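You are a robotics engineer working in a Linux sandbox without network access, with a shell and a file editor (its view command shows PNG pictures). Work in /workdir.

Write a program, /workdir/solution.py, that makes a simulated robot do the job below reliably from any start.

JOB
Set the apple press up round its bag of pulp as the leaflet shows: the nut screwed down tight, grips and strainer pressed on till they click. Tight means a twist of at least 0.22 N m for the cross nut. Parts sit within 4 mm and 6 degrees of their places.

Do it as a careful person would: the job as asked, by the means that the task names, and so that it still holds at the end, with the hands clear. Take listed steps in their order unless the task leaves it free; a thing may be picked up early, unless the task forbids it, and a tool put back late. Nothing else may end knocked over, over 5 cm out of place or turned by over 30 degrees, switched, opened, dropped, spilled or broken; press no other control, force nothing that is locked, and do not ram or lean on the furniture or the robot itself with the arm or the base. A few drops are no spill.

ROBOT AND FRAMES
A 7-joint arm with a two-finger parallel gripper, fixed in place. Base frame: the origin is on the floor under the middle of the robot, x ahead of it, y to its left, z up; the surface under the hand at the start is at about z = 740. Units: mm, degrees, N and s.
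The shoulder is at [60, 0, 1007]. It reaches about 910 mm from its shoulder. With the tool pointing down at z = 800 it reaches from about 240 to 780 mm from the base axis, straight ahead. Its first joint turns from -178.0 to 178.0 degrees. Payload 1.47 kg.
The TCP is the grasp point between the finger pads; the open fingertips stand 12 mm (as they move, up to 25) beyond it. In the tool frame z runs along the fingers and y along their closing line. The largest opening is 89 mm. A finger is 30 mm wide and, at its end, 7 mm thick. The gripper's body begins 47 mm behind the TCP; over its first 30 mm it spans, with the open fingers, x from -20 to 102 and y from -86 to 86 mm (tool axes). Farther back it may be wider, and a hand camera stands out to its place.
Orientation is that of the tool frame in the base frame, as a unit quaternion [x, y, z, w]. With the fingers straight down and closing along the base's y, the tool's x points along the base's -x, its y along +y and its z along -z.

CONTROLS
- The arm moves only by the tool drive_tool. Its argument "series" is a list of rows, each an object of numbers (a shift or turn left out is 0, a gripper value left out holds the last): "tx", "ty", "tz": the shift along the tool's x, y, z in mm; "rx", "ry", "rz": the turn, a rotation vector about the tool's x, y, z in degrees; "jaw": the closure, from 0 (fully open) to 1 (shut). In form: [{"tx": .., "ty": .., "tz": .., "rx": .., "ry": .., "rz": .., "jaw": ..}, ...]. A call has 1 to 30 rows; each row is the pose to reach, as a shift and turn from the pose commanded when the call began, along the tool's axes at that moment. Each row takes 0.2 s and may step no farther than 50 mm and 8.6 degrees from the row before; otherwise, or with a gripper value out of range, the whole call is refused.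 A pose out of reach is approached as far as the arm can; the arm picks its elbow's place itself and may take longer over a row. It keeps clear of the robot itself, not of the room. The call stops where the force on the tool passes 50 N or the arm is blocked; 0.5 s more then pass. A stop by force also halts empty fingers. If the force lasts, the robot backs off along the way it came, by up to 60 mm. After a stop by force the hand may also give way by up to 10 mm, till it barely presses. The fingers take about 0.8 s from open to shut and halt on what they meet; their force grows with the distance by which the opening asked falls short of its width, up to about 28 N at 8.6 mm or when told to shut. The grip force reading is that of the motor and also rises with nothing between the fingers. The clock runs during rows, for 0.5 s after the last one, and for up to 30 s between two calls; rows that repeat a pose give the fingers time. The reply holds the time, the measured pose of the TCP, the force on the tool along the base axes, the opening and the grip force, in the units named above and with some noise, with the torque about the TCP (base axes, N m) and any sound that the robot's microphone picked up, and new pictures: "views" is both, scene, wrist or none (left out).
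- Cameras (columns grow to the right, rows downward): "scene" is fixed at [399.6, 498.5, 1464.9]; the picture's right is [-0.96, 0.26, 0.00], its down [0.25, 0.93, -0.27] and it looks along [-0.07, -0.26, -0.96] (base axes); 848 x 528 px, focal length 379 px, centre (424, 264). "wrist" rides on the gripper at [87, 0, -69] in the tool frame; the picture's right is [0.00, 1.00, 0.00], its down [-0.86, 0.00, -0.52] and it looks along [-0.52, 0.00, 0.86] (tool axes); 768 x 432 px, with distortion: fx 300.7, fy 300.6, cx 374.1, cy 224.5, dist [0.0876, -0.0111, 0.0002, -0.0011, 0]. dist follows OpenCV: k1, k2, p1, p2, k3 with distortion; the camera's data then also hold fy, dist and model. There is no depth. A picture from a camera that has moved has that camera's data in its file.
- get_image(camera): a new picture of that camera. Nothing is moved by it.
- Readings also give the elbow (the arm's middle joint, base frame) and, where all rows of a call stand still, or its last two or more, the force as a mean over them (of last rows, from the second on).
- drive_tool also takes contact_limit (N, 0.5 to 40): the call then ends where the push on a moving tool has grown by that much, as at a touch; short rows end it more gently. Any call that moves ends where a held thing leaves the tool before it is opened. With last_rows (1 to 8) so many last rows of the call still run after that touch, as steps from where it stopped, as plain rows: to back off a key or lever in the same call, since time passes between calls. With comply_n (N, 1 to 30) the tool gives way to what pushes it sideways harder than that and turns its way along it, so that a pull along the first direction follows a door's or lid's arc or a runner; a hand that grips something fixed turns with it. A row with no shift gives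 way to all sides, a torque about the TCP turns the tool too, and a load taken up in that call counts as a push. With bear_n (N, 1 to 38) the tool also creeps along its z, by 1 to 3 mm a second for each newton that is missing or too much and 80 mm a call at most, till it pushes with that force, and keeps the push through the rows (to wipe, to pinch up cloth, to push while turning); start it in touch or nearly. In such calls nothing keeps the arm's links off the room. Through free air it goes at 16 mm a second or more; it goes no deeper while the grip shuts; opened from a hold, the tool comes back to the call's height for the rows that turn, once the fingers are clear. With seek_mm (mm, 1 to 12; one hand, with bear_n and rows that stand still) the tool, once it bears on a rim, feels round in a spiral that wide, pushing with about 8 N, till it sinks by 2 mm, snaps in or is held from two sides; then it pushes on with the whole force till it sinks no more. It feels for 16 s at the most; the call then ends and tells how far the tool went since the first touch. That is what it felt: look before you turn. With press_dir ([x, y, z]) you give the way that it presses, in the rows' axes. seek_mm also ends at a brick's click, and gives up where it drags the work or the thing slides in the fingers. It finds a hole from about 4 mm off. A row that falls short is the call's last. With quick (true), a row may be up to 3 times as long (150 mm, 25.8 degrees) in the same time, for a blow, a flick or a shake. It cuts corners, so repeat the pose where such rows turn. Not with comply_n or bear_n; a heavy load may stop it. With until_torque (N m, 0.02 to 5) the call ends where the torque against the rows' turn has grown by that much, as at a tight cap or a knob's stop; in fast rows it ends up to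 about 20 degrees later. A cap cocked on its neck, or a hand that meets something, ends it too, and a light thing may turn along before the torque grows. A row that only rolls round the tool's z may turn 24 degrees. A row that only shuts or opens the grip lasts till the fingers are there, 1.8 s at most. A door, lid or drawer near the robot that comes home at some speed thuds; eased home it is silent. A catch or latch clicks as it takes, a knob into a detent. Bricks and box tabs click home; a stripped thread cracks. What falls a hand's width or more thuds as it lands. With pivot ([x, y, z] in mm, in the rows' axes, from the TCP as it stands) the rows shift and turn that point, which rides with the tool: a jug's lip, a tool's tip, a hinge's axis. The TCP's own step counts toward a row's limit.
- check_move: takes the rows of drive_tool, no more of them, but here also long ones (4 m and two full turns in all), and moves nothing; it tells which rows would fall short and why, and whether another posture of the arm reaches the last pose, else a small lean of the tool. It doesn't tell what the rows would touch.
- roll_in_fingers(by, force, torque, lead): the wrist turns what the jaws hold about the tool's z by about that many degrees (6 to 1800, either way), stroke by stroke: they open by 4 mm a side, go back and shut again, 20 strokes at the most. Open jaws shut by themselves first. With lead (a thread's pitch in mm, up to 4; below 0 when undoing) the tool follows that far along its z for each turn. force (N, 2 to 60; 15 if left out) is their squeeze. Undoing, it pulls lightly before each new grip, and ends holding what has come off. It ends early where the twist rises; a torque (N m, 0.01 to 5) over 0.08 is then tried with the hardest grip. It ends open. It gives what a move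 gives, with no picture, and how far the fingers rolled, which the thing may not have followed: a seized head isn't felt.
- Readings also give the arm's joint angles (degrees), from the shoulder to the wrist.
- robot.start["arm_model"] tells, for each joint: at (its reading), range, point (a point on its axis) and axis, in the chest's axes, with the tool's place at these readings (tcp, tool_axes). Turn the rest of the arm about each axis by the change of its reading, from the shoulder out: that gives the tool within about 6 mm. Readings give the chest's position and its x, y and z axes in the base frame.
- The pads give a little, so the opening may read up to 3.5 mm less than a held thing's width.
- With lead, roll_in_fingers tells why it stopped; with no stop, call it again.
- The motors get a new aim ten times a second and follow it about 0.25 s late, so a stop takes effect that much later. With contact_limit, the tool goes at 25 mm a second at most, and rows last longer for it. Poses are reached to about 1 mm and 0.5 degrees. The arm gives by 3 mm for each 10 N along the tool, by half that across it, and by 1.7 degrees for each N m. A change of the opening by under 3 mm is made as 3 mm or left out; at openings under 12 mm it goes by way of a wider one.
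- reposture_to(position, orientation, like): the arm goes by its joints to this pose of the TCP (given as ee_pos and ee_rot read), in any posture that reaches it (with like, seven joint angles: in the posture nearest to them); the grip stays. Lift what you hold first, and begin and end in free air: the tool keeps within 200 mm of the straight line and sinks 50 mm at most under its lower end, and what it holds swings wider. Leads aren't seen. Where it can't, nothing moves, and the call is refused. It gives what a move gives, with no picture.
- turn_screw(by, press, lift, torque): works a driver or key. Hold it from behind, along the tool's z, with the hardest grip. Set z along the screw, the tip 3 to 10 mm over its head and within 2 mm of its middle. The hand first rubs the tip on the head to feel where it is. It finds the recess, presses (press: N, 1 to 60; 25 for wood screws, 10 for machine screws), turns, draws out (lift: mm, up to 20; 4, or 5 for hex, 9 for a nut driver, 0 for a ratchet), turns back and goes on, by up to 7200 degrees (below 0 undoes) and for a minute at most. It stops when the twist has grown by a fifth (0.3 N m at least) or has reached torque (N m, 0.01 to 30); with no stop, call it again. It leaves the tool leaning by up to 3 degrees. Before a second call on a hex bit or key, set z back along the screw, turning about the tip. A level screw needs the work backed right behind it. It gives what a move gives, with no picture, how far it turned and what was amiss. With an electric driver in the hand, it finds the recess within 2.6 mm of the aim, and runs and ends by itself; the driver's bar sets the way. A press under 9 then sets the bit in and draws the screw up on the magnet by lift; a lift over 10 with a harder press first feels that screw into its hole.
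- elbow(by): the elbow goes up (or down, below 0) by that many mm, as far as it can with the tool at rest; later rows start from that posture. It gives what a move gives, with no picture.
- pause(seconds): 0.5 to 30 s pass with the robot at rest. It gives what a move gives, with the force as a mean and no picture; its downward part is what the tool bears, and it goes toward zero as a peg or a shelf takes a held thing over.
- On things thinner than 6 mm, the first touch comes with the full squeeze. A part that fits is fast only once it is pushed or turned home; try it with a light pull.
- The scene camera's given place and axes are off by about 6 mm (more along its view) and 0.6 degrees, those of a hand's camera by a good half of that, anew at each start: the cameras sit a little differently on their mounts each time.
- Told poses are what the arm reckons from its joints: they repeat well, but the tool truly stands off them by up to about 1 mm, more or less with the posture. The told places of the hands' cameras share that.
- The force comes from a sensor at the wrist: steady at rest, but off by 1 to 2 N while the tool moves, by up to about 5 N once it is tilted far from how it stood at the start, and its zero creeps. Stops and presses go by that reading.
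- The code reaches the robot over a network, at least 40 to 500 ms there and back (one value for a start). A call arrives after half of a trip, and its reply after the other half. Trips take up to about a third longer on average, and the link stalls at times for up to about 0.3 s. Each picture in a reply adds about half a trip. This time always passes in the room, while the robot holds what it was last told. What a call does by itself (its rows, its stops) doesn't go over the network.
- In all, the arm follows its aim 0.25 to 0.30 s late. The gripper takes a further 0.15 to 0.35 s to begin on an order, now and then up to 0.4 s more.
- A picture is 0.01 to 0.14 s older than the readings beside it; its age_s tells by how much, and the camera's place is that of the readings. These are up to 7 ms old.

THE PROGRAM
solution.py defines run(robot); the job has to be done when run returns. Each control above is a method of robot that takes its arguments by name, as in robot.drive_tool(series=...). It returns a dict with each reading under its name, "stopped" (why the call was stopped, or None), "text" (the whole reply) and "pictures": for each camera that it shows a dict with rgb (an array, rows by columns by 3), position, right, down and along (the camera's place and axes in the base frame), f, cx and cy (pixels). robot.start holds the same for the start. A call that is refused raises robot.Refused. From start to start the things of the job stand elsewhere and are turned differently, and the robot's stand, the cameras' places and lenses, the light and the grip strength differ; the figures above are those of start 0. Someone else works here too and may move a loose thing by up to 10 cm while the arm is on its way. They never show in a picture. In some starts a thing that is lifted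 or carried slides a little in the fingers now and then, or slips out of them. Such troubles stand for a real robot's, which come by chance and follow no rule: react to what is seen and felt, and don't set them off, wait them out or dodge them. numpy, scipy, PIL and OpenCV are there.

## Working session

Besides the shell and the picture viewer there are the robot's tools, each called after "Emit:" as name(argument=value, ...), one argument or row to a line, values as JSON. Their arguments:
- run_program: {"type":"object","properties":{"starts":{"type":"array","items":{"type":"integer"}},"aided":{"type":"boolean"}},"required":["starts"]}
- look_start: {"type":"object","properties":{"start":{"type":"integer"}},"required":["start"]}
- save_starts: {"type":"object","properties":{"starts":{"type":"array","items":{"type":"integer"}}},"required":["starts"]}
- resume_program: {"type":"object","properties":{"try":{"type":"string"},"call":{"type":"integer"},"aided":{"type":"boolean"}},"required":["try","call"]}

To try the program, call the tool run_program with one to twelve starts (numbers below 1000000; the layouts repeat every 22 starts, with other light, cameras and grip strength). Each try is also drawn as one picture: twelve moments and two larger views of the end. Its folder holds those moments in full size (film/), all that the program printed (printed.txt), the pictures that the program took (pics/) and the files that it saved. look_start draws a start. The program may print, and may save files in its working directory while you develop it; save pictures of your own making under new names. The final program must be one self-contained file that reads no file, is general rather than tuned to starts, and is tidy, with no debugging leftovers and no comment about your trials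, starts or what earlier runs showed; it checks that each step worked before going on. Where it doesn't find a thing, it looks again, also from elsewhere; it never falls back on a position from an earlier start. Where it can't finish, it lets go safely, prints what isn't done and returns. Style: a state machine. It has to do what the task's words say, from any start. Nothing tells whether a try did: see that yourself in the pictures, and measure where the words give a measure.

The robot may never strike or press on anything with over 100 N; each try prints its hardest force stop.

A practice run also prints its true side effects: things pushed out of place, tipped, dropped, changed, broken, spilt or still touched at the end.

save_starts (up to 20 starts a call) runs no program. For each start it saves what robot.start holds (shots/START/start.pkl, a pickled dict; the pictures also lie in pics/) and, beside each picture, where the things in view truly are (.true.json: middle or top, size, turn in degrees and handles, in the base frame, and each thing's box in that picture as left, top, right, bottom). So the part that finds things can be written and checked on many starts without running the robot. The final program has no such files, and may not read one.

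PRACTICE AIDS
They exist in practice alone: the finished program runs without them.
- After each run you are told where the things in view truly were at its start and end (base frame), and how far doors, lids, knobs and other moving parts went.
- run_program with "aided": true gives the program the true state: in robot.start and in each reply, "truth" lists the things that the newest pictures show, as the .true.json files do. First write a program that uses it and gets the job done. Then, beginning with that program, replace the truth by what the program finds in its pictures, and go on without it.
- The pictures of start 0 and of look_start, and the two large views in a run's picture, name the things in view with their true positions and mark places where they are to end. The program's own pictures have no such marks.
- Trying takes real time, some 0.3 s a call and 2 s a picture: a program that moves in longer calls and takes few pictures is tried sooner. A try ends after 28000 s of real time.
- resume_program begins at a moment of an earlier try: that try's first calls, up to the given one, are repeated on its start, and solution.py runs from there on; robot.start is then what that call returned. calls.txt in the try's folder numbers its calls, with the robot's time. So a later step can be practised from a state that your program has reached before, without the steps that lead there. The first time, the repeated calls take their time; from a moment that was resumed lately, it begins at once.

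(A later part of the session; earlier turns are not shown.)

```bash
cd /workdir; cat tmp/hs.py; echo ------; cat tmp/hs2.py; echo -----; cat tmp/th.py; echo -----; cat tmp/base.py; echo ----; cat dev/dbg.py; cat tmp/ed.py
```

```text
from base import *
import re,copy
from scipy.spatial import cKDTree
def triples():
    out=[]
    for d in sorted(glob.glob('/workdir/runs/032*')+glob.glob('/workdir/runs/027*')):
        L=open(d+'/log.txt').read().split('\n')
        for i,l in enumerate(L):
            if l.startswith('search #'):
                ns=[]
                for x in L[i+1:]:
                    if x.startswith('      look'): ns.append(int(x.split()[1]))
                    elif not x.startswith('      '): break
                if len(ns) in(3,8): out.append((os.path.basename(d),ns[:3]))
    return out
def err(a,b):
    A=apply(a.pose,a.shape.points);B=apply(b.pose,b.shape.points)
    return np.percentile(cKDTree(A).query(B)[0],95)
if __name__=='__main__':
    cases=[];cnt={}
    for r,ns in triples():
        try: ds=[look(r,n) for n in ns]
        except Exception as e: continue
        site=ds[0]['site'];pics=[d['pic'] for d in ds]
        if not hasattr(site,'spindle'): continue
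        c=pics[0].on_level([pics[0].centre],760)[0]
        for k,t in enumerate(site.loose+site.fitted[-1:]):
            key=(t.kind,t in site.fitted)
            if t.kind!='rack' and length((t.centre-c)[:2])<170 and cnt.get(key,0)<3 and not(key[1] and t.kind not in('block','half plate')):
                r0,t2=best_fit(t.kind,t.pose,pics,site.things(t),NEARLY)
                if r0>0.4 or key[1]: cases.append((r,ns,k,c,t2.pose));cnt[key]=cnt.get(key,0)+1;print(r,ns,key,round(r0,2))
    pickle.dump(cases,open('hs.pkl','wb'))
------
from hs import *
sol.STRIDE=1
for a in sys.argv[3:]: exec(a)
cases=pickle.load(open('hs.pkl','rb'))[int(sys.argv[1])::int(sys.argv[2])]
for r,ns,k,c,pose in cases:
    ds=[look(r,n) for n in ns];site=ds[0]['site'];pics=[d['pic'] for d in ds]
    site.fixtures=[(Shape([(c,PAPER) for c,_ in sh.solids],step=12) if sh is not FEET else sh,T) for sh,T in site.fixtures]
    t=(site.loose+site.fitted[-1:])[k];fit_=t in site.fitted;(site.fitted if fit_ else site.loose).remove(t);t.pose=pose
    known=site.things();H=Hunt(t.kind,[News(p,known,site.bench_z) for p in pics],site.press.pose)
    m=apply(inverse(site.press.pose),c)[:2];low,high=m-260,m+260
    G=H.improved(H.scattered([*np.maximum(low,-170),70],[*np.minimum(high,130),320]),10,False) if fit_ else H.improved(H.scattered([*low,0],[*high,t.shape.radius]),10,True)
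    F=[best_fit(t.kind,g,pics,known,ANYHOW) for g in G];E=[err(f,t) for _,f in F]
    print(r[9:],t.kind,fit_,'true r %.2f m %.2f'%(rate(t,pics,known),H.merits(pose[None])[0]),'top m %.2f'%H.merits(np.array(G)).max(),'hits',[i for i,e in enumerate(E) if e<3],'best wrong r %.2f'%max([0]+[f[0] for f,e in zip(F,E) if e>=3]),flush=True)
-----
from base import *
def th(r,ns,kind,around,show=False):
    ds=[look(r,n) for n in ns];site=ds[0]['site'];pics=[d['pic'] for d in ds]
    site.fixtures=[(Shape([(c,PAPER) for c,_ in sh.solids],step=12) if sh is not FEET else sh,T) for sh,T in site.fixtures]
    t=time.time();found=site.hunt(kind,pics,None if around is None else np.r_[around,760.])
    print(r,kind,'t %.0f'%(time.time()-t))
    seen=[]
    for _,th in found:
        if all(length(th.centre-o.centre)>3 or np.abs(th.pose[2,:3]-o.pose[2,:3]).max()>.1 for o in seen) and len(seen)<4:
            seen.append(th);print('   ',th.centre,th.pose[2,:3],th.note)
    if show: save(np.vstack([np.hstack([draw(p,[]),draw(p,[found[0][1]])]) for p in pics[:4]]))
    return found
if __name__=='__main__':
    th('032_start78',(252,255,258),'half plate',(517,446))
    th('032_start78',(296,299,302),'half plate',(517,446))
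    th('032_start78',(262,265,268,271,274),'half plate',None)
    th('032_start79',(114,118,122),'pin',(282,490))
    th('032_start79',(127,130,133,136,139),'pin',None)
    th('032_start89',(78,82,86),'red half',(200,450))
    th('032_start89',(91,94,97,100,103),'red half',None)
-----
import sys,pickle,glob,os,json,time
_src=''.join(open(f).read() for f in sorted(glob.glob('/workdir/src/[a-z]_*.py')))
with open(f'/workdir/tmp/sol{os.getpid()}.tmp','w') as _f: _f.write(_src)
os.replace(f'/workdir/tmp/sol{os.getpid()}.tmp','/workdir/tmp/sol.py')
sys.path.insert(0,'/workdir/tmp')
from sol import *
def load(s): return pickle.load(open(f'/workdir/shots/{s}/start.pkl','rb'))
KN={'half plate':'half plate','press block':'block','thrust plate':'thrust plate','blue juice dish':'dish','green basket half':'green half','red basket half':'red half','basket pin':'pin','cross nut':'nut','outlet strainer':'strainer','yellow grip':'grip'}
def truth_pose(t):
    k=KN[t['name']];c=np.array(t['centre']);y=t['yaw'];S=SHAPES[k]
    if k.endswith(' half') or k=='half plate': R=turn(z=y+90)
    elif k=='dish': R=turn(z=y+90)
    elif k=='nut' and t['tilt']>45: R=turn(z=y)@turn(x=90)
    elif k=='grip' and t['tilt']>45: R=turn(z=y)@turn(y=90)
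    else: R=turn(z=y)
    return k,shift(*c)@R@shift(*-S.middle)
def truths(s):
    out=[]
    for c in('scene','wrist'):
        for t in json.load(open(f'/workdir/shots/{s}/pics/000_{c}.true.json'))['things']:
            if not any(t['centre']==o['centre'] for o in out): out.append(t)
    return [truth_pose(t) for t in out]
def true_press(s):
    T=dict((k,T) for k,T in truths(s))['strainer'];y=round(bearing(T[:3,0])+90)
    return shift(T[0,3],T[1,3],740)@turn(z=y)@shift(90,-435)
def toolof(d):
    T=shift(*d['ee_pos']);T[:3,:3]=Rotation.from_quat(d['ee_rot']).as_matrix();return T
import sol
class _Dummy:
    survey=plan=carry=None
class _U(pickle.Unpickler):
    def find_class(s,m,n): return _Dummy if m=='__main__' else super().find_class(m,n)
    def persistent_load(s,k): return getattr(sol,k[6:],_Dummy) if k.startswith('class:') else FEET if k=='feet' else SHAPES[k]
def rundir(r): return glob.glob(f'/workdir/runs/{r}*')[0]
def look(r,n):
    d=_U(open(f'{rundir(r)}/look{n}.pkl','rb')).load();cam=Camera();cam.mount=d['mount'];T=d['told']
    d['pic']=Picture(dict(rgb=cv2.imdecode(d['rgb'],1),right=T[:3,0],down=T[:3,1],along=T[:3,2],position=T[:3,3],f=d['focal'][0],fy=d['focal'][1],cx=d['centre'][0],cy=d['centre'][1],dist=d['lens']),cam);d['pic'].fingers=[(finger_shape(d['opening']),d['tool'])]
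    return d
def looks(r): return sorted(int(f.split('look')[-1][:-4]) for f in glob.glob(f'{rundir(r)}/look*.pkl'))
def state(r,n): return _U(open(f'{rundir(r)}/st{n}.pkl','rb')).load()
def draw(pic,things,scale=1,extra=()):
    im=cv2.resize(pic.rgb.astype(np.uint8),None,fx=scale,fy=scale,interpolation=cv2.INTER_CUBIC)
    for k,t in enumerate(things):
        e=Edges(pic,*t,[o for o in things if o is not t])
        for p in e.pixels: cv2.circle(im,tuple(((p+.5)*scale-.5).round().astype(int)),1 if scale>1.5 else 0,(255,0,255),-1)
    for sh,T in extra:
        for p in pic.project(apply(T,sh.points)):
            if pic.holds(p): cv2.circle(im,tuple(((p+.5)*scale-.5).round().astype(int)),1,(0,255,255),-1)
    return im
def save(im,name='a'): cv2.imwrite(f'/workdir/tmp/{name}.png',im[...,::-1])
np.set_printoptions(suppress=True,precision=2,linewidth=160)
def true_site(s):
    ref=pickle.load(open('/workdir/tmp/site19.pkl','rb'));P=true_press(s);K=Kinematics(load(s))
    site=Site.__new__(Site);site.press=Thing('press',P);site.fitted=[];site.spindle=Thing('spindle',P);site.low,site.high=ref.low,ref.high
    site.fixtures=[(sh,P) for sh,_ in ref.fixtures];site.bounds=[(sh,P) for sh,_ in ref.bounds[:-1]]+[(ref.bounds[-1][0],shift(*K.shoulder))]
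    site.loose=[Thing(k,T) for k,T in truths(s)]+[Thing('rack',P@shift(-35,435))]
    return site,K
def runpics(r,cam):
    out=[]
    for f in sorted(glob.glob(f'{rundir(r)}/pics/*wrist.png')):
        if not os.path.exists(f[:-3]+'json'): continue
        d=json.load(open(f[:-3]+'json'));d['rgb']=cv2.imread(f)[...,::-1];out.append((os.path.basename(f),d))
        if len(out)>12: break
    return out
----


# ================= dev only
import pickle, os, time
def _fmt(v):
    if isinstance(v,(float,np.floating)): return '%.2f'%v
    if isinstance(v,np.ndarray): return '['+' '.join('%.1f'%x if np.abs(v).max()>1.001 else '%.2f'%x for x in v.ravel())+']'
    return str(v)
LOG=[];SHOTS=[];CALLS=[0]
def _out(s):
    with open('log.txt','a') as f: f.write(s+'\n')
def _log(self,*v): _out('   '+' '.join(_fmt(x) for x in v))
Job.log=_log
class Counting:
    def __init__(s,robot): s._r=robot;s.start=robot.start;s.Refused=robot.Refused;s.clock=0
    def __getattr__(s,name):
        if name.startswith('_'): raise AttributeError(name)
        f=getattr(s._r,name)
        def g(**k):
            CALLS[0]+=1
            try: r=f(**k)
            except s.Refused as e: _out(f'      REFUSED {name} {e}');raise
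            s.clock=r.get('clock',s.clock)
            t=r['text']
            for key in r:
                if key not in KNOWN and not key.startswith('stopped') and r[key]: _out(f'      {name}.{key}: {str(r[key])[:300]}')
            if r.get('stopped') and 'contact_limit' not in k: _out(f'      STOP {name}: '+r['stopped'])
            return r
        return g
KNOWN={'stops so far','the tool went since the first touch',"joints allow a turn about the tool's z of",'mean force','stopped','text','taken','truth','pictures','clock','ee_pos','ee_rot','wrist_force','torque','width','grasp_force','joint angles','elbow','chest position','chest axes'}
def _state(job):
    ids={id(v):k for k,v in SHAPES.items()}
    d={k:v for k,v in job.__dict__.items() if k not in('robot','arm','planner','steps','survey')}
    return dict(d=d,left=len(job.steps),camera=job.arm.camera,aim=job.arm.aim,calls=CALLS[0])
class _P(pickle.Pickler):
    def persistent_id(s,o):
        if isinstance(o,Shape):
            for k,v in SHAPES.items():
                if v is o: return k
            if o is FEET: return 'feet'
        if isinstance(o,type) and o.__name__ in globals() and o.__module__==__name__: return 'class:'+o.__name__
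class _Dummy:
    survey=plan=carry=None
class _U(pickle.Unpickler):
    def find_class(s,m,n): return _Dummy if m=='__main__' else super().find_class(m,n)
    def persistent_load(s,k): return globals()[k[6:]] if k.startswith('class:') else FEET if k=='feet' else SHAPES[k]
def _dump(o,name):
    with open(name,'wb') as f: _P(f,2).dump(o)
def _load(name): return _U(open(name,'rb')).load()
def _wrap_state(name):
    f=getattr(Job,name)
    def g(self):
        _out(f'{name} #{CALLS[0]} t{self.robot.clock:.0f} w{time.time()-T0:.0f}'+(f' ODD {self.arm.joints}' if abs(self.arm.joints[2])>15 else ''))
        if name in SAVE_AT and self.site:
            _dump(_state(self),f'st{CALLS[0]}.pkl' if name!='recover' else f'st{CALLS[0]}r.pkl')
            if STOP(self,name): return None
        try: return f(self)
        except Trouble as e: _out(f'   TROUBLE {e}');raise
        except Exception as e:
            import traceback;_out('   TROUBLE CRASH '+traceback.format_exc());raise
    setattr(Job,name,g)
_look=Arm.look
def _look2(self):
    p=_look(self);j=JOB[0]
    if 1:
        _dump(dict(told=p.told,mount=p.camera.mount,tool=self.pose,opening=self.opening,focal=p.focal,centre=p.centre,lens=p.lens,
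               rgb=cv2.imencode('.png',p.rgb.astype(np.uint8))[1],site=j.site,held=j.held,hold=j.hold,move=j.move,drift=j.drift),f'look{CALLS[0]}.pkl')
    _out(f'      look {CALLS[0]}')
    return p
Arm.look=_look2
JOB=[None];T0=time.time();SAVE_AT=('plan','spin','lower','press_home','finish','carry','start_thread','recover')
STOP=lambda job,name:False
RESUME=None;EXTRA=None
def run(robot):
    if 'wrist' not in robot.start.get('pictures',{}): robot.start['pictures']=robot.get_image(camera='wrist')['pictures']
    job=JOB[0]=Job(Counting(robot))
    for n in STATES:
        if hasattr(Job,n): _wrap_state(n)
    if RESUME:
        s=_load(RESUME[0]);s['d'].pop('survey',0);job.__dict__.update(s['d']);job.steps=list(LEAFLET[len(LEAFLET)-s['left']:]);job.arm.camera=s['camera'];job.arm.aim=s['aim'];CALLS[0]=s['calls']
        if not hasattr(job.site,'spindle'): job.site.spindle=Thing('spindle',job.site.press.pose)
        job.planner=Planner(job.site,job.arm.kinematics);job.survey=getattr(job,RESUME[1])
    job.run()
    if EXTRA: EXTRA(job)
STATES='survey plan search approach grasp tip lift carry line_up lower release inspect recover finish start_thread spin tighten press_home give_up set_aside put_back check_all'.split()
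def edit(p,*pairs):
    p='/workdir/'+p;s=open(p).read()
    for a,b in zip(pairs[::2],pairs[1::2]):
        assert s.count(a)==1,(p,a,s.count(a))
        s=s.replace(a,b)
    open(p,'w').write(s)
def between(p,a,b,new):
    p='/workdir/'+p;s=open(p).read();i=s.index(a);j=s.index(b,i+1) if b else len(s)
    open(p,'w').write(s[:i]+new+s[j:])
```

```bash
cd /workdir; cat src/b_parts.py src/g_steps.py
```

```text
# ---------------------------------------------------------------- the press and its parts
# A part's origin lies in its underside as assembled.  The press's origin is on the bench
# under the spindle, with the spout toward -x.

UP = np.array([0.0, 0.0, 1.0])
TRAY_Z, BAG_Z, SPINDLE_Z = 70.0, 150.0, 282.0
CRIB, PIN_Y, PEG_X, HUB_RADIUS, OUTLET_X, DISH_X = 38.0, 100.0, 58.0, 15.0, -138.7, -164.0


def ring(radius, z, centre=(0.0, 0.0), normal=UP):
    return level(arc(radius, centre=centre), z), normal


def press_shape():
    tray, rim = (TRAY_Z - 6, TRAY_Z), (TRAY_Z - 6, TRAY_Z + 12)
    solids = [(prism(arc(116.7), *tray), WHITE),
              (prism(arc(68), TRAY_Z, BAG_Z - 2), CLOTH),
              (box((-162, -110), (-25, 25), tray), WHITE),
              (box((-162, -159), (-25, 25), rim), WHITE),
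              (box((-112.7, -108.7), (-33.7, 33.7), (0, 6)), DARK)]
    solids += [(sector(114, 117, a, a + 10.6, *rim), WHITE) for a in np.arange(32) * 10.5 - 168]
    marks = [ring(6.8, TRAY_Z, (OUTLET_X, 0))]
    for side, colour in ((1, GREEN), (-1, RED)):
        solids += [(box((-162, -113), (22 * side, 25 * side), rim), WHITE),
                   (box((-200, -110), (29.7 * side, 33.7 * side), (0, 6)), DARK),
                   (prism(arc(8.5, centre=(0, PIN_Y * side)), TRAY_Z, TRAY_Z + 20), WHITE)]
        marks.append(ring(5.2, TRAY_Z + 20, (0, PIN_Y * side)))
        solids += [(sector(89.4, 100.2, a, a + 10, TRAY_Z - 1, TRAY_Z + 0.4) * [side, side, 1], colour)
                   for a in range(-60, 60, 10)]
    return Shape(solids, marks, step=5)


def feet_shape():
    return Shape([(apply(turn(z=a), corners), DARK) for a in (45, 135, 225, 315)
                  for corners in (box((112, 152), (-13, 13), (0, 10)), box((90, 128), (-8, 8), (5, 64)))], step=8)


def basket_shape(colour, lug_top):
    solids = [(sector(76.7, 84, 16.3 * k - 6.6, 16.3 * k + 6.6, 0, 105), WOOD) for k in range(-5, 6)]
    solids.append((box((71, 80), (-5.8, 5.8), (82, 105)), WOOD))
    solids += [(sector(84, 86, a, a + 11, low, low + 21), colour)
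               for a in range(-88, 88, 11) for low in (15.5, 65.5)]
    marks = []
    for side in (1, -1):
        web = np.array([[4, 85.5], [22, 82.5], [6.8, 104.2], [4, 100]]) * [1, side]
        solids += [(lathe((8, lug_top - 10), (8, lug_top), centre=(0, PIN_Y * side)), colour),
                   (prism(web, lug_top - 10, lug_top), colour)]
        marks.append(ring(5.0, lug_top, (0, PIN_Y * side)))
    return Shape(solids, marks, step=4)


def notched_bar(reach, low, high, underneath):
    """The solids and marks of a bar along x with two bevelled notches on top, and maybe underneath."""
    bevel, depth, half = 1.2, 4.0, (-11, 11)
    inner, outer, foot = CRIB - 11.5, CRIB + 11.5, low + bevel * underneath
    solids = [box((-reach, reach), half, (low + depth * underneath, high - depth))]
    solids += [np.r_[box((a, b), half, (foot, high - bevel)), box((a + bevel, b - bevel), half, (low, high))]
               for a, b in ((-reach, -outer), (-inner, inner), (outer, reach))]
    marks = []
    for side, (x, out) in itertools.product((1, -1), ((reach, 1), (outer, -1), (inner, 1))):
        base = (x + 0.05 * out, (foot if x == reach else high - depth) + 0.05, (out, 0, 0.5 * (x < reach)))
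        for at, z, normal in ((x - bevel * out, high, UP), (x, high - bevel, (out, 0, 0.4)), base):
            marks.append((box((side * at,), half, (z,)), unit(np.multiply(normal, (side, 1, 1)))))
    return [(corners, WOOD) for corners in solids], marks


def half_plate_shape():
    batten, (solids, marks) = shift(CRIB) @ turn(z=90), notched_bar(55, 13.55, 36, False)
    solids = [(apply(batten, corners), WOOD) for corners, _ in solids] + [(box((7.3, 69.1), (-9, 9), (0, 13.6)), WOOD)]
    solids += [(prism(np.r_[arc(74.4, 6.0, 89.3), [[0.9, 7.8]]] * [1, side], 0, 13.6), WOOD) for side in (1, -1)]
    return Shape(solids, [(apply(batten, line), batten[:3, :3] @ normal) for line, normal in marks])


def nut_shape():
    bar = np.r_[box((-68.6, 68.6), (-7.6, 7.6), (9.5, 17.8)), box((-68.6, 68.6), (-6.2, 6.2), (8.1, 19.2))]
    solids, marks = [(lathe((HUB_RADIUS, 0), (HUB_RADIUS, 24)), DARK), (bar, DARK)], [ring(6.6, 24), ring(6.6, 0, normal=-UP)]
    for centre in ((-PEG_X, 0), (PEG_X, 0)):
        solids.append((lathe((4.9, 18), (4.9, 37.8), (3.7, 39.8), centre=centre), STEEL))
        marks.append(ring(3.7, 39.9, centre))
    return Shape(solids, marks, step=2)


def dish_shape():
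    angles = np.radians([90 * corner + a for corner in range(4) for a in (0.1, 30, 60, 89.9)])
    outward = np.c_[np.cos(angles), np.sin(angles)]
    profile = ((7.5, 0), (9.5, 2), (9.5, 42.9), (8.4, 44), (7.9, 44), (6.7, 42.8), (6.7, 3))
    ribs = np.stack([level(np.sign(outward) * [40.5, 18.5] + radius * outward, z) for radius, z in profile], 1)
    walls = [np.r_[one, other] for one, other in zip(ribs, np.roll(ribs, 1, 0))]
    return Shape([(corners, BLUE) for corners in (prism(ribs[:, 0, :2], 0, 3), *walls)])


FEET = feet_shape()
RACK_HOLES, RACK_SEATS = (-55.0, 0.0, 55.0), {"pin": 4.0, "strainer": 31.0}
SHAPES = {
    "green half": basket_shape(GREEN, 76.0),
    "red half": basket_shape(RED, 86.8),
    "pin": Shape([(lathe((3.1, 0), (3.1, 80)), STEEL), (lathe((7.9, 79), (7.9, 97)), YELLOW),
                  (lathe((9.4, 96), (9.4, 100.5), (8, 102)), YELLOW)], step=2),
    "half plate": half_plate_shape(),
    "block": Shape(*notched_bar(60, 0, 24, True)),
    "thrust plate": Shape([(lathe((52, 0), (52, 7.8)), RED), (lathe((16.8, 7), (16.8, 26)), RED)],
                          [ring(7, 26), ring(7, 0, normal=-UP)]),
    "nut": nut_shape(),
    "grip": Shape([(lathe((12, 0), (12, 36), (10.5, 41), (6, 44)), YELLOW)], [ring(5.2, 0, normal=-UP)], step=2),
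    "dish": dish_shape(),
    "strainer": Shape([(lathe((6.6, 0), (6.6, 13)), STEEL), (lathe((13.8, 12), (13.8, 36.5), (8, 41)), STEEL)], step=2),
    "rack": Shape([(box((-80, 80), (-18, 18), (0, 43)), WOOD)]),
    "press": press_shape(),
    "spindle": Shape([(lathe((5.8, BAG_Z - 3), (5.8, SPINDLE_Z - 2), (4, SPINDLE_Z)), STEEL)], step=2),
}


def grounded(shape, down):
    """The pose in which a shape touches a level at z = 0 with this direction of it down."""
    pose = np.eye(4)
    pose[:3, :3] = Rotation.align_vectors([-UP], [down])[0].as_matrix()
    return shift(*-apply(pose, shape.middle)[:2], -apply(pose, shape.corners)[:, 2].min()) @ pose


def resting(shape, down):
    """The pose into which a shape rolls on a level at z = 0, if it is let go with this direction down."""
    down, hull = unit(np.array(down, float)), shape.hull
    for _ in range(250):
        lever = shape.corners[(shape.corners @ down).argmax()] - shape.balance
        down = unit(down - 0.01 * unit(lever - (lever @ down) * down))
    return grounded(shape, hull[(hull[:, :3] @ down).argmax(), :3])


# The sides on which a part may lie, the likely ones first.
HALVES = ("green half", "red half")
BASKET_SIDES = [-UP, (1, 0, 0), (-1, 0, -0.1), (-1, 0, 0.5), UP]
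SIDES = {"green half": BASKET_SIDES, "red half": BASKET_SIDES, "half plate": [-UP, (-1, 0, 0.1), (1, 0, 1), (-1, 0, 1), UP],
         "block": [-UP, (1, 0, 0), (0, 1, 0)], "thrust plate": [-UP, UP], "nut": [-UP, (0, 1, 0), UP],
         "grip": [-UP, (1, 0, 0), UP], "dish": [-UP, (1, 0, 0), (0, 1, 0), UP], "pin": [(1, 0, 0)], "strainer": [(1, 0, 0), UP]}
USUAL_SIDES = {"nut": 2, "grip": 2, "pin": 0, "strainer": 0}
RESTS = {kind: [resting(SHAPES[kind], side) for side in sides] for kind, sides in SIDES.items()}
RESTS.update({kind: [np.eye(4)] for kind in ("rack", "press")})


class Thing:
    """A thing of the job and where it is; it unpacks as (shape, pose).  Once it is part of
    the assembly, its seat is where it is meant to be in the press's frame."""

    def __init__(self, kind, pose):
        self.kind, self.shape, self.pose, self.seat = kind, SHAPES[kind], pose, np.eye(4)

    def __iter__(self):
        return iter((self.shape, self.pose))

    @property
    def centre(self):
        return apply(self.pose, self.shape.middle)

    @property
    def heights(self):
        return apply(self.pose, self.shape.corners)[:, 2]


# ---------------------------------------------------------------- the hand

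MAX_OPENING = 89.0


def fingertip(opening):
    """How far the fingertips stand beyond the TCP."""
    return float(np.interp(opening, [0, 18, 27, 40, 54, 71, 89], [23.9, 24.8, 24.8, 23.9, 21.9, 18.1, 12]))


HAND = Shape([(np.r_[box((-20, 30), (-48, 48), (-47,)), box((-25, 31), (-52, 52), (-75, -100)),
                     box((-38, 38), (-50, 50), (-135, -160))], WHITE),
              (box((-39, 39), (-54, 39), (-160, -205)), WHITE),
              (box((-59, -24), (-26, 26), (-82, -124)), DARK),
              (apply(shift(93, 0, -79) @ turn(y=-31), box((-15, 15), (-15, 15), (-14, 8))), DARK),
              (np.r_[box((36, 44), (-7, 7), (-120, -132)), box((80, 92), (-7, 7), (-82, -92))], DARK)], step=8)
# An open finger's outline as the hand camera sees it: lines with y counted from the pad, and the way out across each.
FINGER_OUTLINE = [((-14.2, 0, -22), (-14.2, 0, 5), (-1.5, 0, 0)), ((-9, 0, 11), (9, 0, 11), (0, -1, 0)),
                  ((14, 3.3, 12.3), (14, 6.3, 12.3), (0.9, 0, 0.5)), ((15, 7.8, 9), (15, 7.8, -3), (0, 1, 0)),
                  ((14, 9.55, -8), (14, 9.6, -24), (0, 1, 0))]
FINGER_SHAPES = {}


def finger_shape(opening):
    opening = int(round(opening))
    if opening not in FINGER_SHAPES:
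        gap, tip, solids = opening / 2, fingertip(opening), []
        for side in (1, -1):
            def span(near, far):
                return side * (gap + near), side * (gap + far)
            solids += [(box((-15, 15), span(0, 7), (tip, tip - 38)), DARK),
                       (np.r_[box((-9, 9), span(6, 11), (tip - 6, tip - 30)),
                              box((-12, 12), span(6, 19), (tip - 36, tip - 50))], DARK),
                       (np.r_[box((-15, 15), span(2, 24), (tip - 42, tip - 50)),
                              box((-15, 15), span(-8, 47 - 0.05 * opening), (tip - 68, tip - 84))], DARK)]
        FINGER_SHAPES[opening] = Shape(solids, step=4)
    return FINGER_SHAPES[opening]


# ---------------------------------------------------------------- the leaflet's steps

class Step:
    """A part's place in the press's frame, the ways to it as shifts from that place, and the turns that it may
    have there.  Its bearers, each a thing's number in the assembly and a point of it, are what it has to meet;
    its gate, given likewise, is what it has to get past on the way.  A part that has to be fastened stands
    proud of its place till it is.  From less than the slack over its goal, it can only slide home."""

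    def __init__(self, kind, place, ways, bearers, turns=(0,), proud=0.0, gate=(), slack=2.5):
        self.kind, self.place, self.ways, self.turns, self.proud = kind, place, ways, turns, proud
        self.bearers, self.gate, self.slack = bearers, gate, slack

    def frame(self, assembly, bearers=()):
        """The press's frame, moved as the bearers are off their seats."""
        if self.kind == "grip":
            return assembly[NUT].pose
        press, bearers = assembly[PRESS].pose, bearers or self.bearers
        meant = np.array([point for _, point in bearers], float)
        found = np.array([apply(inverse(press) @ assembly[k].pose @ inverse(assembly[k].seat), point) for k, point in bearers])
        yaw = wrap(bearing(found[-1] - found[0]) - bearing(meant[-1] - meant[0])) * (length((meant[-1] - meant[0])[:2]) > 10)
        return press @ shift(*found.mean(0)) @ turn(z=yaw) @ shift(*-meant.mean(0))

    def concerned(self, assembly):
        """The parts of the assembly that this one has to meet or get past."""
        return [assembly[k] for k in sorted({k for k, _ in [*self.bearers, *self.gate]} - {PRESS})]

    def routes(self, frame):
        return [[frame @ shift(*offset) @ self.place @ turn(z=angle) for offset in [*way, (0, 0, self.proud)]]
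                for way in self.ways for angle in self.turns]

    def seats(self, frame):
        """The poses that a part may have in its place, or nearly in it."""
        turns = range(0, 180, 10) if self.kind == "nut" else (0,)
        return [frame @ shift(z=z) @ self.place @ turn(z=angle) for z in (0, 5, 11) for angle in turns]

    def seat_of(self, part, frame):
        """The place, with that of its turns that is nearest to the part's."""
        yaw = bearing((inverse(frame @ self.place) @ part.pose)[:2, 0])
        return self.place @ turn(z=yaw if self.turns is ANY_TURN else min(self.turns, key=lambda angle: abs(wrap(yaw - angle))))

    def has(self, part, frame, fastened):
        """Whether a part is in its place.  One that is fastened there can only be off by the error of the measure."""
        over, within = (0.0, 5.0) if fastened else (self.proud, 3.5)
        offset, middle = inverse(frame @ self.seat_of(part, frame)) @ part.pose, part.shape.middle
        miss = apply(offset, middle) - middle
        if self.kind == "block" and offset[2, 3] + CRIB * abs(offset[2, 0]) + 11 * abs(offset[2, 1]) > 2.4:
            return False
        return length(miss - UP * np.clip(miss[2], 0, over)) < within and length(as_vector(offset)[3:]) < 5


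def from_above(height):
    return [[(0, 0, height)]]


def block_step(layer, side):
    """A block lies in the notches of the two battens or blocks under it."""
    frame, under = turn(z=90 * layer) @ shift(0, CRIB * side, 178 + 16 * layer), HALF_PLATES + 2 * layer
    return Step("block", frame, from_above(18), [(under + k, apply(frame, (x, 0, 0))) for k, x in enumerate((CRIB, -CRIB))], END_FOR_END)


def half_plate_step(side):
    """A half plate goes down between the spindle and the basket's rib; the second one lies true to the first."""
    gate = [(PRESS, BAG_Z * UP), (BASKET + (side < 0), (72 * side, 0, BAG_Z))]
    bearers = gate if side > 0 else [(HALF_PLATES, (0, -CRIB, BAG_Z)), gate[0], (HALF_PLATES, (0, CRIB, BAG_Z))]
    return Step("half plate", shift(z=BAG_Z) @ turn(z=90 - 90 * side), [[(10 * side, 0, 33), (0, 0, 33)]], bearers, gate=gate)


ANY_TURN, END_FOR_END = range(0, 360, 15), (0, 180)
PRESS, BASKET, HALF_PLATES, NUT = 0, 2, 6, 15
THRUST_Z, NUT_Z = 234.0, 260.0
BY_PRESS = [(PRESS, TRAY_Z * UP)]
LEAFLET = [
    *[Step(kind, shift(z=TRAY_Z) @ turn(z=90 - 90 * side), [[(6 * side, 0, 92), (6 * side, 0, 3.5), (0, 0, 3.5)]], BY_PRESS)
      for kind, side in (("green half", 1), ("red half", -1))],
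    *[Step("pin", shift(0, PIN_Y * side, 77.5), from_above(89),
           [(k, (0, PIN_Y * side, BAG_Z)) for k in (PRESS, BASKET, BASKET + 1, BASKET + 1)], ANY_TURN, slack=8) for side in (1, -1)],
    *[half_plate_step(side) for side in (1, -1)],
    *[block_step(layer, side) for layer in range(3) for side in (1, -1)],
    Step("thrust plate", shift(z=THRUST_Z), from_above(SPINDLE_Z - THRUST_Z + 10), BY_PRESS, ANY_TURN),
    Step("nut", shift(z=NUT_Z), from_above(SPINDLE_Z - NUT_Z + 10), BY_PRESS, ANY_TURN, 11.5),
    *[Step("grip", shift(PEG_X * side, 0, 19.2), from_above(30), [(NUT, None)], ANY_TURN, 1.3, slack=14) for side in (1, -1)],
    Step("dish", shift(DISH_X), [[(x, y, 9), (0, 0, 9)] for x, y in ((-58, 0), (-14, 62), (-14, -62))], BY_PRESS, END_FOR_END, slack=4),
    Step("strainer", shift(OUTLET_X, 0, 58), from_above(26), BY_PRESS, ANY_TURN, 1.0),
]
```

```bash
cd /workdir; cat src/f_planning.py
```

```text
# ---------------------------------------------------------------- choosing a grasp

def all_round(z, width):
    return [((0, 0, z), turn(z=a)[:3, 0], width, 0.0) for a in range(0, 180, 15)]


def slat(k, z, cost):
    return apply(turn(z=16.3 * k), (79.6, 0, z)), turn(z=16.3 * k)[:3, 0], 8.8, cost


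X, Y = np.eye(3)[:2]
SLATS = [((77.5, 0, 97), X, 13.0, 0.0), *[slat(k, 97, 0.3) for k in (-5, -4, -3, -2, 2, 3, 4, 5)],
         *[slat(k, 8, 2.0) for k in (-5, -2, 0, 2, 5)], *[slat(k, 46, 1.0) for k in (-5, 5)]]
# Where the pads may take a part: a point, the closing line, the width there and a cost.
HANDLES = {
    "green half": SLATS, "red half": SLATS,
    "pin": all_round(96, 18.8) + all_round(99, 18.8),
    "half plate": [((CRIB, y, 27), X, 22.0, abs(y) / 50) for y in range(-24, 25, 8)] + [((37.6, 0, 7), X, 73.5, 3.0)],
    "block": [((x, 0, 16), Y, 22.0, abs(x) / 25) for x in range(-40, 41, 10)]
    + [((x, 0, 12), axis, width, 3.0) for x in (-53, -20, 0, 20, 53) for axis, width in ((Y, 22.0), (UP, 24.0))],
    "thrust plate": all_round(20, 33.6),
    "nut": [((0, 0, 16), Y, 30.0, 0.0), ((0, 0, 8), Y, 30.0, 1.0), ((0, 0, 12), UP, 24.0, 0.0)]
    + [((x, 0, z), X, 9.6, 0.0) for x in (-PEG_X, PEG_X) for z in (32, 35)],
    "grip": all_round(27, 24.0) + [((0, 0, 22), UP, 44.0, 1.0)],
    "dish": [((x, 0, 35), X, 3.0, 0.3) for x in (-48.5, 48.5)]
    + [((x, y, 35), Y, 3.0, 0.5) for x in (-24, 24) for y in (-26.5, 26.5)]
    + [((x, 0, z), Y, 56.0, 2.0 * (z < 20)) for x in (-28, 28) for z in (10, 34)] + [((x, 0, 22), UP, 44.0, 2.0) for x in (-40, 40)],
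    "strainer": all_round(31, 27.6) + all_round(35, 27.6),
}
BITES = {4: 0.6, 8: 0.15, 12: 0.0}
SIDEWAYS = {-11: 0.8, -8: 0.3, 0: 0.0, 8: 0.3, 11: 0.8}
STEEPEST, TIGHTEST, FAR, BACK = 72.0, 1.0, 16.0, 36.0
FIT, SHIFT, TIP, TOPPLE = "fit it", "shift it on the bench", "tip or drag it without lifting", "let it topple"


class Grasps:
    """All the ways to hold one kind of part, as poses of the tool in the part's frame."""

    def __init__(self, kind):
        rows = []
        for point, across, width, cost in HANDLES[kind]:
            first = unit(np.cross(np.cross(across, UP if abs(across[2]) < 0.5 else Y), across))
            for y, angle in itertools.product((across, -across), range(0, 360, 10)):
                frame = shift(*point)
                frame[:3, :3] = np.c_[np.cross(y, first), y, first] @ turn(y=angle)[:3, :3]
                rows += [(frame @ shift(-side, 0, bite - fingertip(width)), width, cost + BITES[bite] + SIDEWAYS[side])
                         for bite in BITES for side in SIDEWAYS]
        self.shape, self.heavy, self.fits = SHAPES[kind], kind in HALVES, {}
        self.tools, self.widths, self.costs = (np.array(column) for column in zip(*rows))
        self.tips = np.array([fingertip(width) for width in self.widths])
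        if kind == "pin":
            eyes = self.tools[:, :3, :3] @ CAMERA_AT + self.tools[:, :3, 3]
            shaft_span = np.degrees(np.arccos((unit(eyes) * unit(eyes - 80 * UP)).sum(1)))
            self.costs += 0.3 * np.maximum(13 - shaft_span, 0)

    def suit(self, purpose):
        """Which grasps suit a purpose: the nut is fitted along its axis, and is only lifted by its hub."""
        if self.shape is not SHAPES["nut"]:
            return np.ones(len(self.tools), bool)
        along_axis = (self.tools[:, 2, 2] < -0.999) & (length(self.tools[:, :2, 3]) < 1)
        return {TIP: self.widths < 12, FIT: along_axis}.get(purpose, self.widths > 12)

    def above(self, pose, floor):
        """Which grasps lean no more than they may and keep the hand above the floor, with the part at this pose."""
        upward, heights = pose[2, :3] @ self.tools[:, :3, :3], self.tools[:, :3, 3] @ pose[2, :3] + pose[2, 3]
        tips = self.tips * upward[:, 2] - 15 * np.abs(upward[:, 0]) - (self.widths / 2 + 16) * np.abs(upward[:, 1])
        usable = (heights + tips > floor + 2) & (-upward[:, 2] > np.cos(np.radians(STEEPEST)))
        usable[usable] = heights[usable] + (upward[usable] @ HAND.corners.T).min(1) > floor + 6
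        return usable

    def twists(self, pose):
        """For each grasp, a cost for the twist of a heavy part's weight about the closing line."""
        pads = self.tools[:, :3, 3] + self.tools[:, :3, 2] * (self.tips[:, None] - 8)
        levers = np.abs(np.cross(self.shape.balance - pads, self.tools[:, :3, 1]) @ pose[2, :3]) * self.heavy
        return np.where(levers < 42, (levers / 28) ** 2, np.inf)

    def fit(self, k):
        """Whether the hand touches the part with its pads alone."""
        if k not in self.fits:
            self.fits[k] = all(gap((shape, self.tools[k]), (self.shape, np.eye(4))) > 1.0
                               for shape in (finger_shape(self.widths[k] + 5), HAND))
        return self.fits[k]


def gap(one, other):
    """A lower bound of the distance between two things, each (shape, pose), up to FAR."""
    least = FAR
    for (shape, pose), (body, place) in ((one, other), (other, one)):
        between = inverse(place) @ pose
        middle = apply(between, shape.middle)
        if length(middle - np.clip(middle, body.low, body.high)) > shape.radius + FAR:
            return FAR
        points = apply(between, shape.points)
        points = points[((points > body.low - FAR) & (points < body.high + FAR)).all(1)]
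        if len(points):
            least = min(least, body.distance(points).min())
    return least


def standing_at(height, shape, pose):
    """The pose, raised or lowered till the shape's lowest point is at a height."""
    return shift(z=height - apply(pose, shape.corners)[:, 2].min()) @ pose


class Move:
    """What is to be done with a part: where the tool picks it and how the tool then holds it (both in the
    part's frame), its width there, the opening to come with, how far it comes in along the fingers,
    and the poses on the part's way, the last one its goal."""

    def __init__(self, part, purpose, pick, tool, width, opening, back, route):
        self.part, self.purpose, self.pick, self.tool, self.width = part, purpose, pick, tool, width
        self.opening, self.back, self.route, self.origin = opening, back, route, part.pose


class Planner:
    """Chooses grasps that the arm reaches and that keep the hand clear of everything."""
    RISES = (20, 55, 100, 160, 230)

    def __init__(self, site, kinematics):
        self.site, self.kinematics, self.grasps = site, kinematics, {}

    def grasps_of(self, kind):
        if kind not in self.grasps:
            self.grasps[kind] = Grasps(kind)
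        return self.grasps[kind]

    def postures(self, tools):
        """The joint angles for tool poses, and a cost for each that is infinite out of reach."""
        keys = np.round(np.c_[tools[:, :3, 3] / 14, tools[:, :3, 1:3].reshape(-1, 6) * 12]).astype(int)
        _, first, which = np.unique(keys, axis=0, return_index=True, return_inverse=True)
        joints, reached = self.kinematics.solve(tools[first])
        lifts = np.clip(BENCH_Z + SPINDLE_Z + 70 - tools[first, 2, 3], 50, 110)
        lifted, liftable = self.kinematics.solve([shift(z=lift) @ tool for lift, tool in zip(lifts, tools[first])])
        strain = np.maximum(self.kinematics.strain(joints), self.kinematics.strain(lifted))
        strain[~reached | ~liftable | (np.abs(lifted - joints).max(1) > 60)] = np.inf
        lean = np.degrees(np.arccos(np.clip(-tools[:, 2, 2], -1, 1)))
        slant = np.degrees(np.arccos(np.clip(-tools[:, 2, :3] @ CAMERA_VIEW, -1, 1)))
        return joints[which.ravel()], strain[which.ravel()] + 0.5 * (lean / 45) ** 2 + 0.3 * (slant / 50) ** 2 + np.abs(tools[:, 2, 1])

    def clearance(self, tools, opening, joints, but=()):
        """How near the hand and arm come to anything at these tool poses and above the first and last of them."""
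        centres, radii = self.kinematics.links(joints)
        things, least = self.site.things(*but) + self.site.bounds, min(FAR, (centres[:, 2] - radii).min() - self.site.bench_z)
        ends = [tools[0]] + [tools[-1]] * bool(np.abs(tools[-1] - tools[0])[:2].max() > 0.1)
        for tool in [*tools[::-1], *(shift(z=rise) @ end for rise in self.RISES for end in ends)]:
            balls = centres + tool[:3, 3] - tools[-1][:3, 3]
            for shape, pose in things:
                least = min(least, gap((finger_shape(opening), tool), (shape, pose)), gap((HAND, tool), (shape, pose)) - 1.5)
                if shape is not self.site.bounds[-1][0]:
                    least = min(least, (shape.distance(apply(inverse(pose), balls)) - radii).min())
                if least < TIGHTEST:
                    return least
        return least

    def crowding(self, tools, opening, joints, but=()):
        """A cost that grows as the clearance shrinks."""
        clear = self.clearance(tools, opening, joints, but)
        if clear < TIGHTEST or len(tools) > 1 and not self.kinematics.can_follow(tools):
            return np.inf
        return 5 / clear - 5 / FAR

    def tilted(self, part, angle):
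        """The part's pose with its far side raised by an angle, as fingers that reach out so will leave it."""
        outward = unit((part.centre - self.kinematics.shoulder) * [1, 1, 0])
        pose = about(part.centre, turn(*angle * np.cross(outward, UP))) @ part.pose
        return standing_at(part.heights.min(), part.shape, pose)

    def choose(self, parts, purpose, routes, shun, tilt=0.0):
        """The best move of one of the parts along one of the routes, or None.  Shunned grasps cost more."""
        grasps, floor = self.grasps_of(parts[0].kind), self.site.bench_z
        origins, goals = [self.tilted(part, tilt) for part in parts], [route[-1] for route in routes]
        pickable = [grasps.suit(purpose) & grasps.above(origin, floor) for origin in origins]
        placeable = [grasps.above(goal, floor) & np.any(pickable, 0) for goal in goals]
        if not np.any(placeable):
            return None
        pick_joints, pick_costs = self.posture_table(origins, grasps, pickable & np.any(placeable, 0))
        place_joints, place_costs = self.posture_table(goals, grasps, np.array(placeable))
        if purpose != TIP:
            pick_costs += [grasps.twists(origin) for origin in origins]
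            place_costs += [grasps.twists(goal) for goal in goals]
        costs = pick_costs[:, None] + place_costs[None] + grasps.costs
        for tool in shun:
            costs += 0.8 * (np.einsum("nij,ij->n", grasps.tools[:, :3, :3], tool[:3, :3]) > 2.9)
        known, best, lowest = {}, None, np.inf
        for p, r, k in zip(*np.unravel_index(np.argsort(costs, axis=None), costs.shape)):
            cost, part, tool, width = costs[p, r, k], parts[p], grasps.tools[k], grasps.widths[k]
            if cost >= lowest - 0.1 or len(known) > (400 if best else 2500):
                break
            if not grasps.fit(k):
                continue
            grasp, opening = origins[p] @ tool, width + 11 + tilt / 3
            ends = [([pose @ tool for pose in routes[r]], width + 8, place_joints[r, k]), ([grasp], opening, pick_joints[p, k])]
            keys = [(np.round(np.array(tools)[[0, -1], :3] * [30, 30, 30, 1]).astype(int).tobytes(), wide) for tools, wide, _ in ends]
            for key, end in zip(keys, ends):
                if key not in known and cost + sum(known.get(key, 0) for key in keys) < lowest:
                    known[key] = self.crowding(*end, [part])
            cost += sum(known.get(key, np.inf) for key in keys)
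            back = self.way_in(part, grasp, opening, pick_joints[p, k]) if cost < lowest else None
            if back is not None:
                best, lowest = Move(part, purpose, inverse(part.pose) @ grasp, tool, width, opening, back, routes[r]), cost
                best.cost = cost
        return best

    def way_in(self, part, grasp, opening, joints):
        """0 if the fingers can come straight down to a grasp, BACK if they can come in lengthwise, else None."""
        def misses_part(tools):
            return all(gap((finger_shape(opening), tool), part) > 1 for tool in tools)
        if misses_part(shift(z=z) @ grasp for z in (0, 6, 14, 28, 50, 80)):
            return 0.0
        tools = [grasp @ shift(z=-BACK * share) for share in (1, 0.6, 0.3, 0)]
        if misses_part(tools) and self.clearance(tools, opening, joints, [part]) > TIGHTEST:
            return BACK if self.clearance(tools[:1], opening, joints) > TIGHTEST else None
        return None

    def best_route(self, part, hold, width, routes):
        """The best of the routes for a part that sits so in the fingers, or None if none is open."""
        ways = [np.array(route) @ inverse(hold) for route in routes]
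        joints, costs = self.postures(np.array([tools[-1] for tools in ways]))
        best, lowest = None, np.inf
        for k in np.argsort(costs)[:40]:
            low = min(apply(ways[k][-1], shape.corners)[:, 2].min() for shape in (HAND, finger_shape(width + 8)))
            if costs[k] < lowest and low > self.site.bench_z + 1:
                cost = costs[k] + self.crowding(ways[k], width + 8, joints[k], [part])
                best, lowest = (routes[k], cost) if cost < lowest else (best, lowest)
        return best

    def posture_table(self, poses, grasps, usable):
        """Joint angles and costs for each pose of a part and each grasp; infinite costs for those not usable."""
        which, ks = np.nonzero(usable)
        joints, costs = np.zeros((*usable.shape, 7)), np.full(usable.shape, np.inf)
        joints[which, ks], costs[which, ks] = self.postures(np.array(poses)[which] @ grasps.tools[ks])
        return joints, costs

    def pressing(self, point):
        """The best tool pose that has the shut fingertips on a point from above."""
        tools = np.array([shift(*point) @ tool_down(heading, pitch) @ shift(z=-fingertip(0))
                          for heading in range(0, 360, 15) for pitch in (0, -8, 8)])
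        joints, costs = self.postures(tools)
        costs += 20 * (1 + tools[:, 2, 2])
        for k in np.flatnonzero(np.isfinite(costs)):
            costs[k] += self.crowding([shift(z=8) @ tools[k]], 0, joints[k])
        if np.isinf(costs.min()):
            raise Trouble("the fingers can't get at it")
        return tools[costs.argmin()]

    def view_of(self, part):
        """A tool pose over the press from which the hand camera sees a part there."""
        way = bearing(part.centre - self.kinematics.shoulder)
        views = np.array([viewpoint(part.centre, way + side, 25, max(BENCH_Z + 480 - part.centre[2], 200))
                          for side in range(90, 271, 30)])
        return views[self.postures(views)[1].argmin()]

    def next_move(self, parts, routes, shun):
        """A move that gains something; else one that lays a part where there is such a move; else one that lets it topple."""
        move, rests = self.gaining_move(parts, routes, shun), RESTS[parts[0].kind]
        for tilt, part in itertools.product((0, 16, 22, 28), parts):
            for rest in [resting(part.shape, -part.pose[2, :3]), *rests[:2] * (tilt == 0)]:
                move = move or self.shifting(part, [rest], shun, lambda: self.gaining_move([part], routes, ()), tilt)
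            move = move or (self.dragging(part, shun) if tilt == 0 else None)
        for rest, angle, part in itertools.product(rests[:2], (20, 35, 50, 62), parts):
            if move is None and np.abs(rest[2, :3] - part.pose[2, :3]).max() > 0.3:
                move = self.choose([part], TOPPLE, self.to_free_spots(part, self.toppling(part.shape, rest, angle)), shun)
        return move or self.clearing(parts[0], shun)

    def clearing(self, part, shun):
        """A move that lays a part on a free spot of the bench, in any way; None if there is no grasp."""
        poses = [*RESTS[part.kind], grounded(part.shape, -part.pose[2, :3])]
        return next(filter(None, (self.choose([part], SHIFT, self.to_free_spots(part, [pose]), shun) for pose in poses)), None)

    def gaining_move(self, parts, routes, shun):
        """The move that fits one of the parts, else one that stands a part upright, else None."""
        move, upright = self.choose(parts, FIT, routes, shun), RESTS[parts[0].kind][0]
        for part in parts:
            if move is None and part.pose[2, 2] < 0.8 < upright[2, 2]:
                move = self.tipping(part, shun) or self.shifting(part, [upright], shun, lambda: True)
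        return move

    @staticmethod
    def toppling(shape, rest, angle):
        """The poses that lean by an angle from a resting pose, and from which a shape surely falls back into it."""
        def down(lean, way):
            return -(turn(*turn(z=way)[:3, 0] * lean) @ rest)[2, :3]
        return [grounded(shape, down(angle, way)) for way in range(0, 360, 90)
                if resting(shape, down(angle + 10, way))[2, :3] @ rest[2, :3] > 0.9]

    def to_free_spots(self, part, poses):
        """Routes that set a part down in one of these poses, turned any way, where the bench is free."""
        return [[shift(*spot + UP * z) @ turn(z=yaw) @ pose for z in (25, 0)]
                for spot in self.free_spots(part) for pose in poses for yaw in range(0, 360, 30)]

    def shifting(self, part, poses, shun, useful, tilt=0.0):
        """A move to a free spot of the bench, where the part, in one of these poses, has to pass a test."""
        here, routes = part.pose, self.to_free_spots(part, poses)
        for _ in range(12):
            move = self.choose([part], SHIFT, routes, shun, tilt)
            if move is None:
                break
            part.pose = move.route[-1]
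            passed, part.pose = useful(), here
            if passed:
                return move
            routes = [route for route in routes if np.abs(route[-1] - move.route[-1])[:3, :3].max() > 0.1]
        return None

    def tipping(self, part, shun):
        """The move that rolls a nut or a basket half from its side over its bottom rim; None for any other part."""
        site, shape, bore = self.site, part.shape, part.pose[:3, 2]
        if part.kind not in ("nut", *HALVES) or abs(bore[2]) > 0.7 or part.heights.min() > site.bench_z + 3:
            return None
        axis, angle = unit(np.cross(bore, UP)), angle_between(bore, UP)
        rim = min(apply(part.pose, shape.corners[shape.corners[:, 2] < 0.5]), key=lambda corner: corner[2])
        route = [standing_at(part.heights.min() + 0.6, shape, about(rim, turn(*axis * angle * share)) @ part.pose)
                 for share in np.linspace(0, 1, 10)[1:]]
        if not site.on_bench(apply(route[-1], shape.balance), 0.3 * shape.radius) \
                or any(gap((shape, pose), thing) < 2 for pose in route[1:] for thing in site.things(part)):
            return None
        return self.choose([part], TIP, [route], shun)

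    def dragging(self, nut, shun):
        """The move that draws a far nut nearer by a peg; None for any other part."""
        inward = (self.kinematics.shoulder - nut.centre) * [1, 1, 0]
        if nut.kind != "nut" or length(inward) < 700:
            return None
        routes = [[shift(*apply(turn(z=angle), unit(inward)) * way) @ nut.pose for way in (40, 80, 120, 160)] for angle in range(-45, 46, 15)]
        routes = [route for route in routes if all(gap((nut.shape, pose), thing) > 10 for pose in route for thing in self.site.things(nut))]
        return self.choose([nut], TIP, routes, shun)

    def free_spots(self, part, count=3):
        """Points of the bench with room round them, handy for the arm."""
        site = self.site
        grid = np.dstack(np.meshgrid(*[np.arange(a + 60, b - 59, 20) for a, b in zip(site.low, site.high)]))
        spots = apply(site.press.pose, level(grid.reshape(-1, 2), 0))
        room = np.minimum(grid - site.low, site.high - grid).min(-1).ravel() + 30
        for (shape, pose), z in itertools.product(site.things(part), (8, 66)):
            room = np.minimum(room, shape.distance(apply(inverse(pose), spots + z * UP)))
        room -= part.shape.radius
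        reach = length((spots - self.kinematics.shoulder)[:, :2])
        cost = np.maximum(70 - room, 0) + 0.3 * np.abs(reach - 450) + 0.03 * length(spots - part.centre) + 1e4 * (room < 12)
        chosen = []
        while len(chosen) < count and cost.min() < 1e4:
            chosen.append(spots[cost.argmin()])
            cost[length(spots - chosen[-1]) < 90] = np.inf
        return chosen
```

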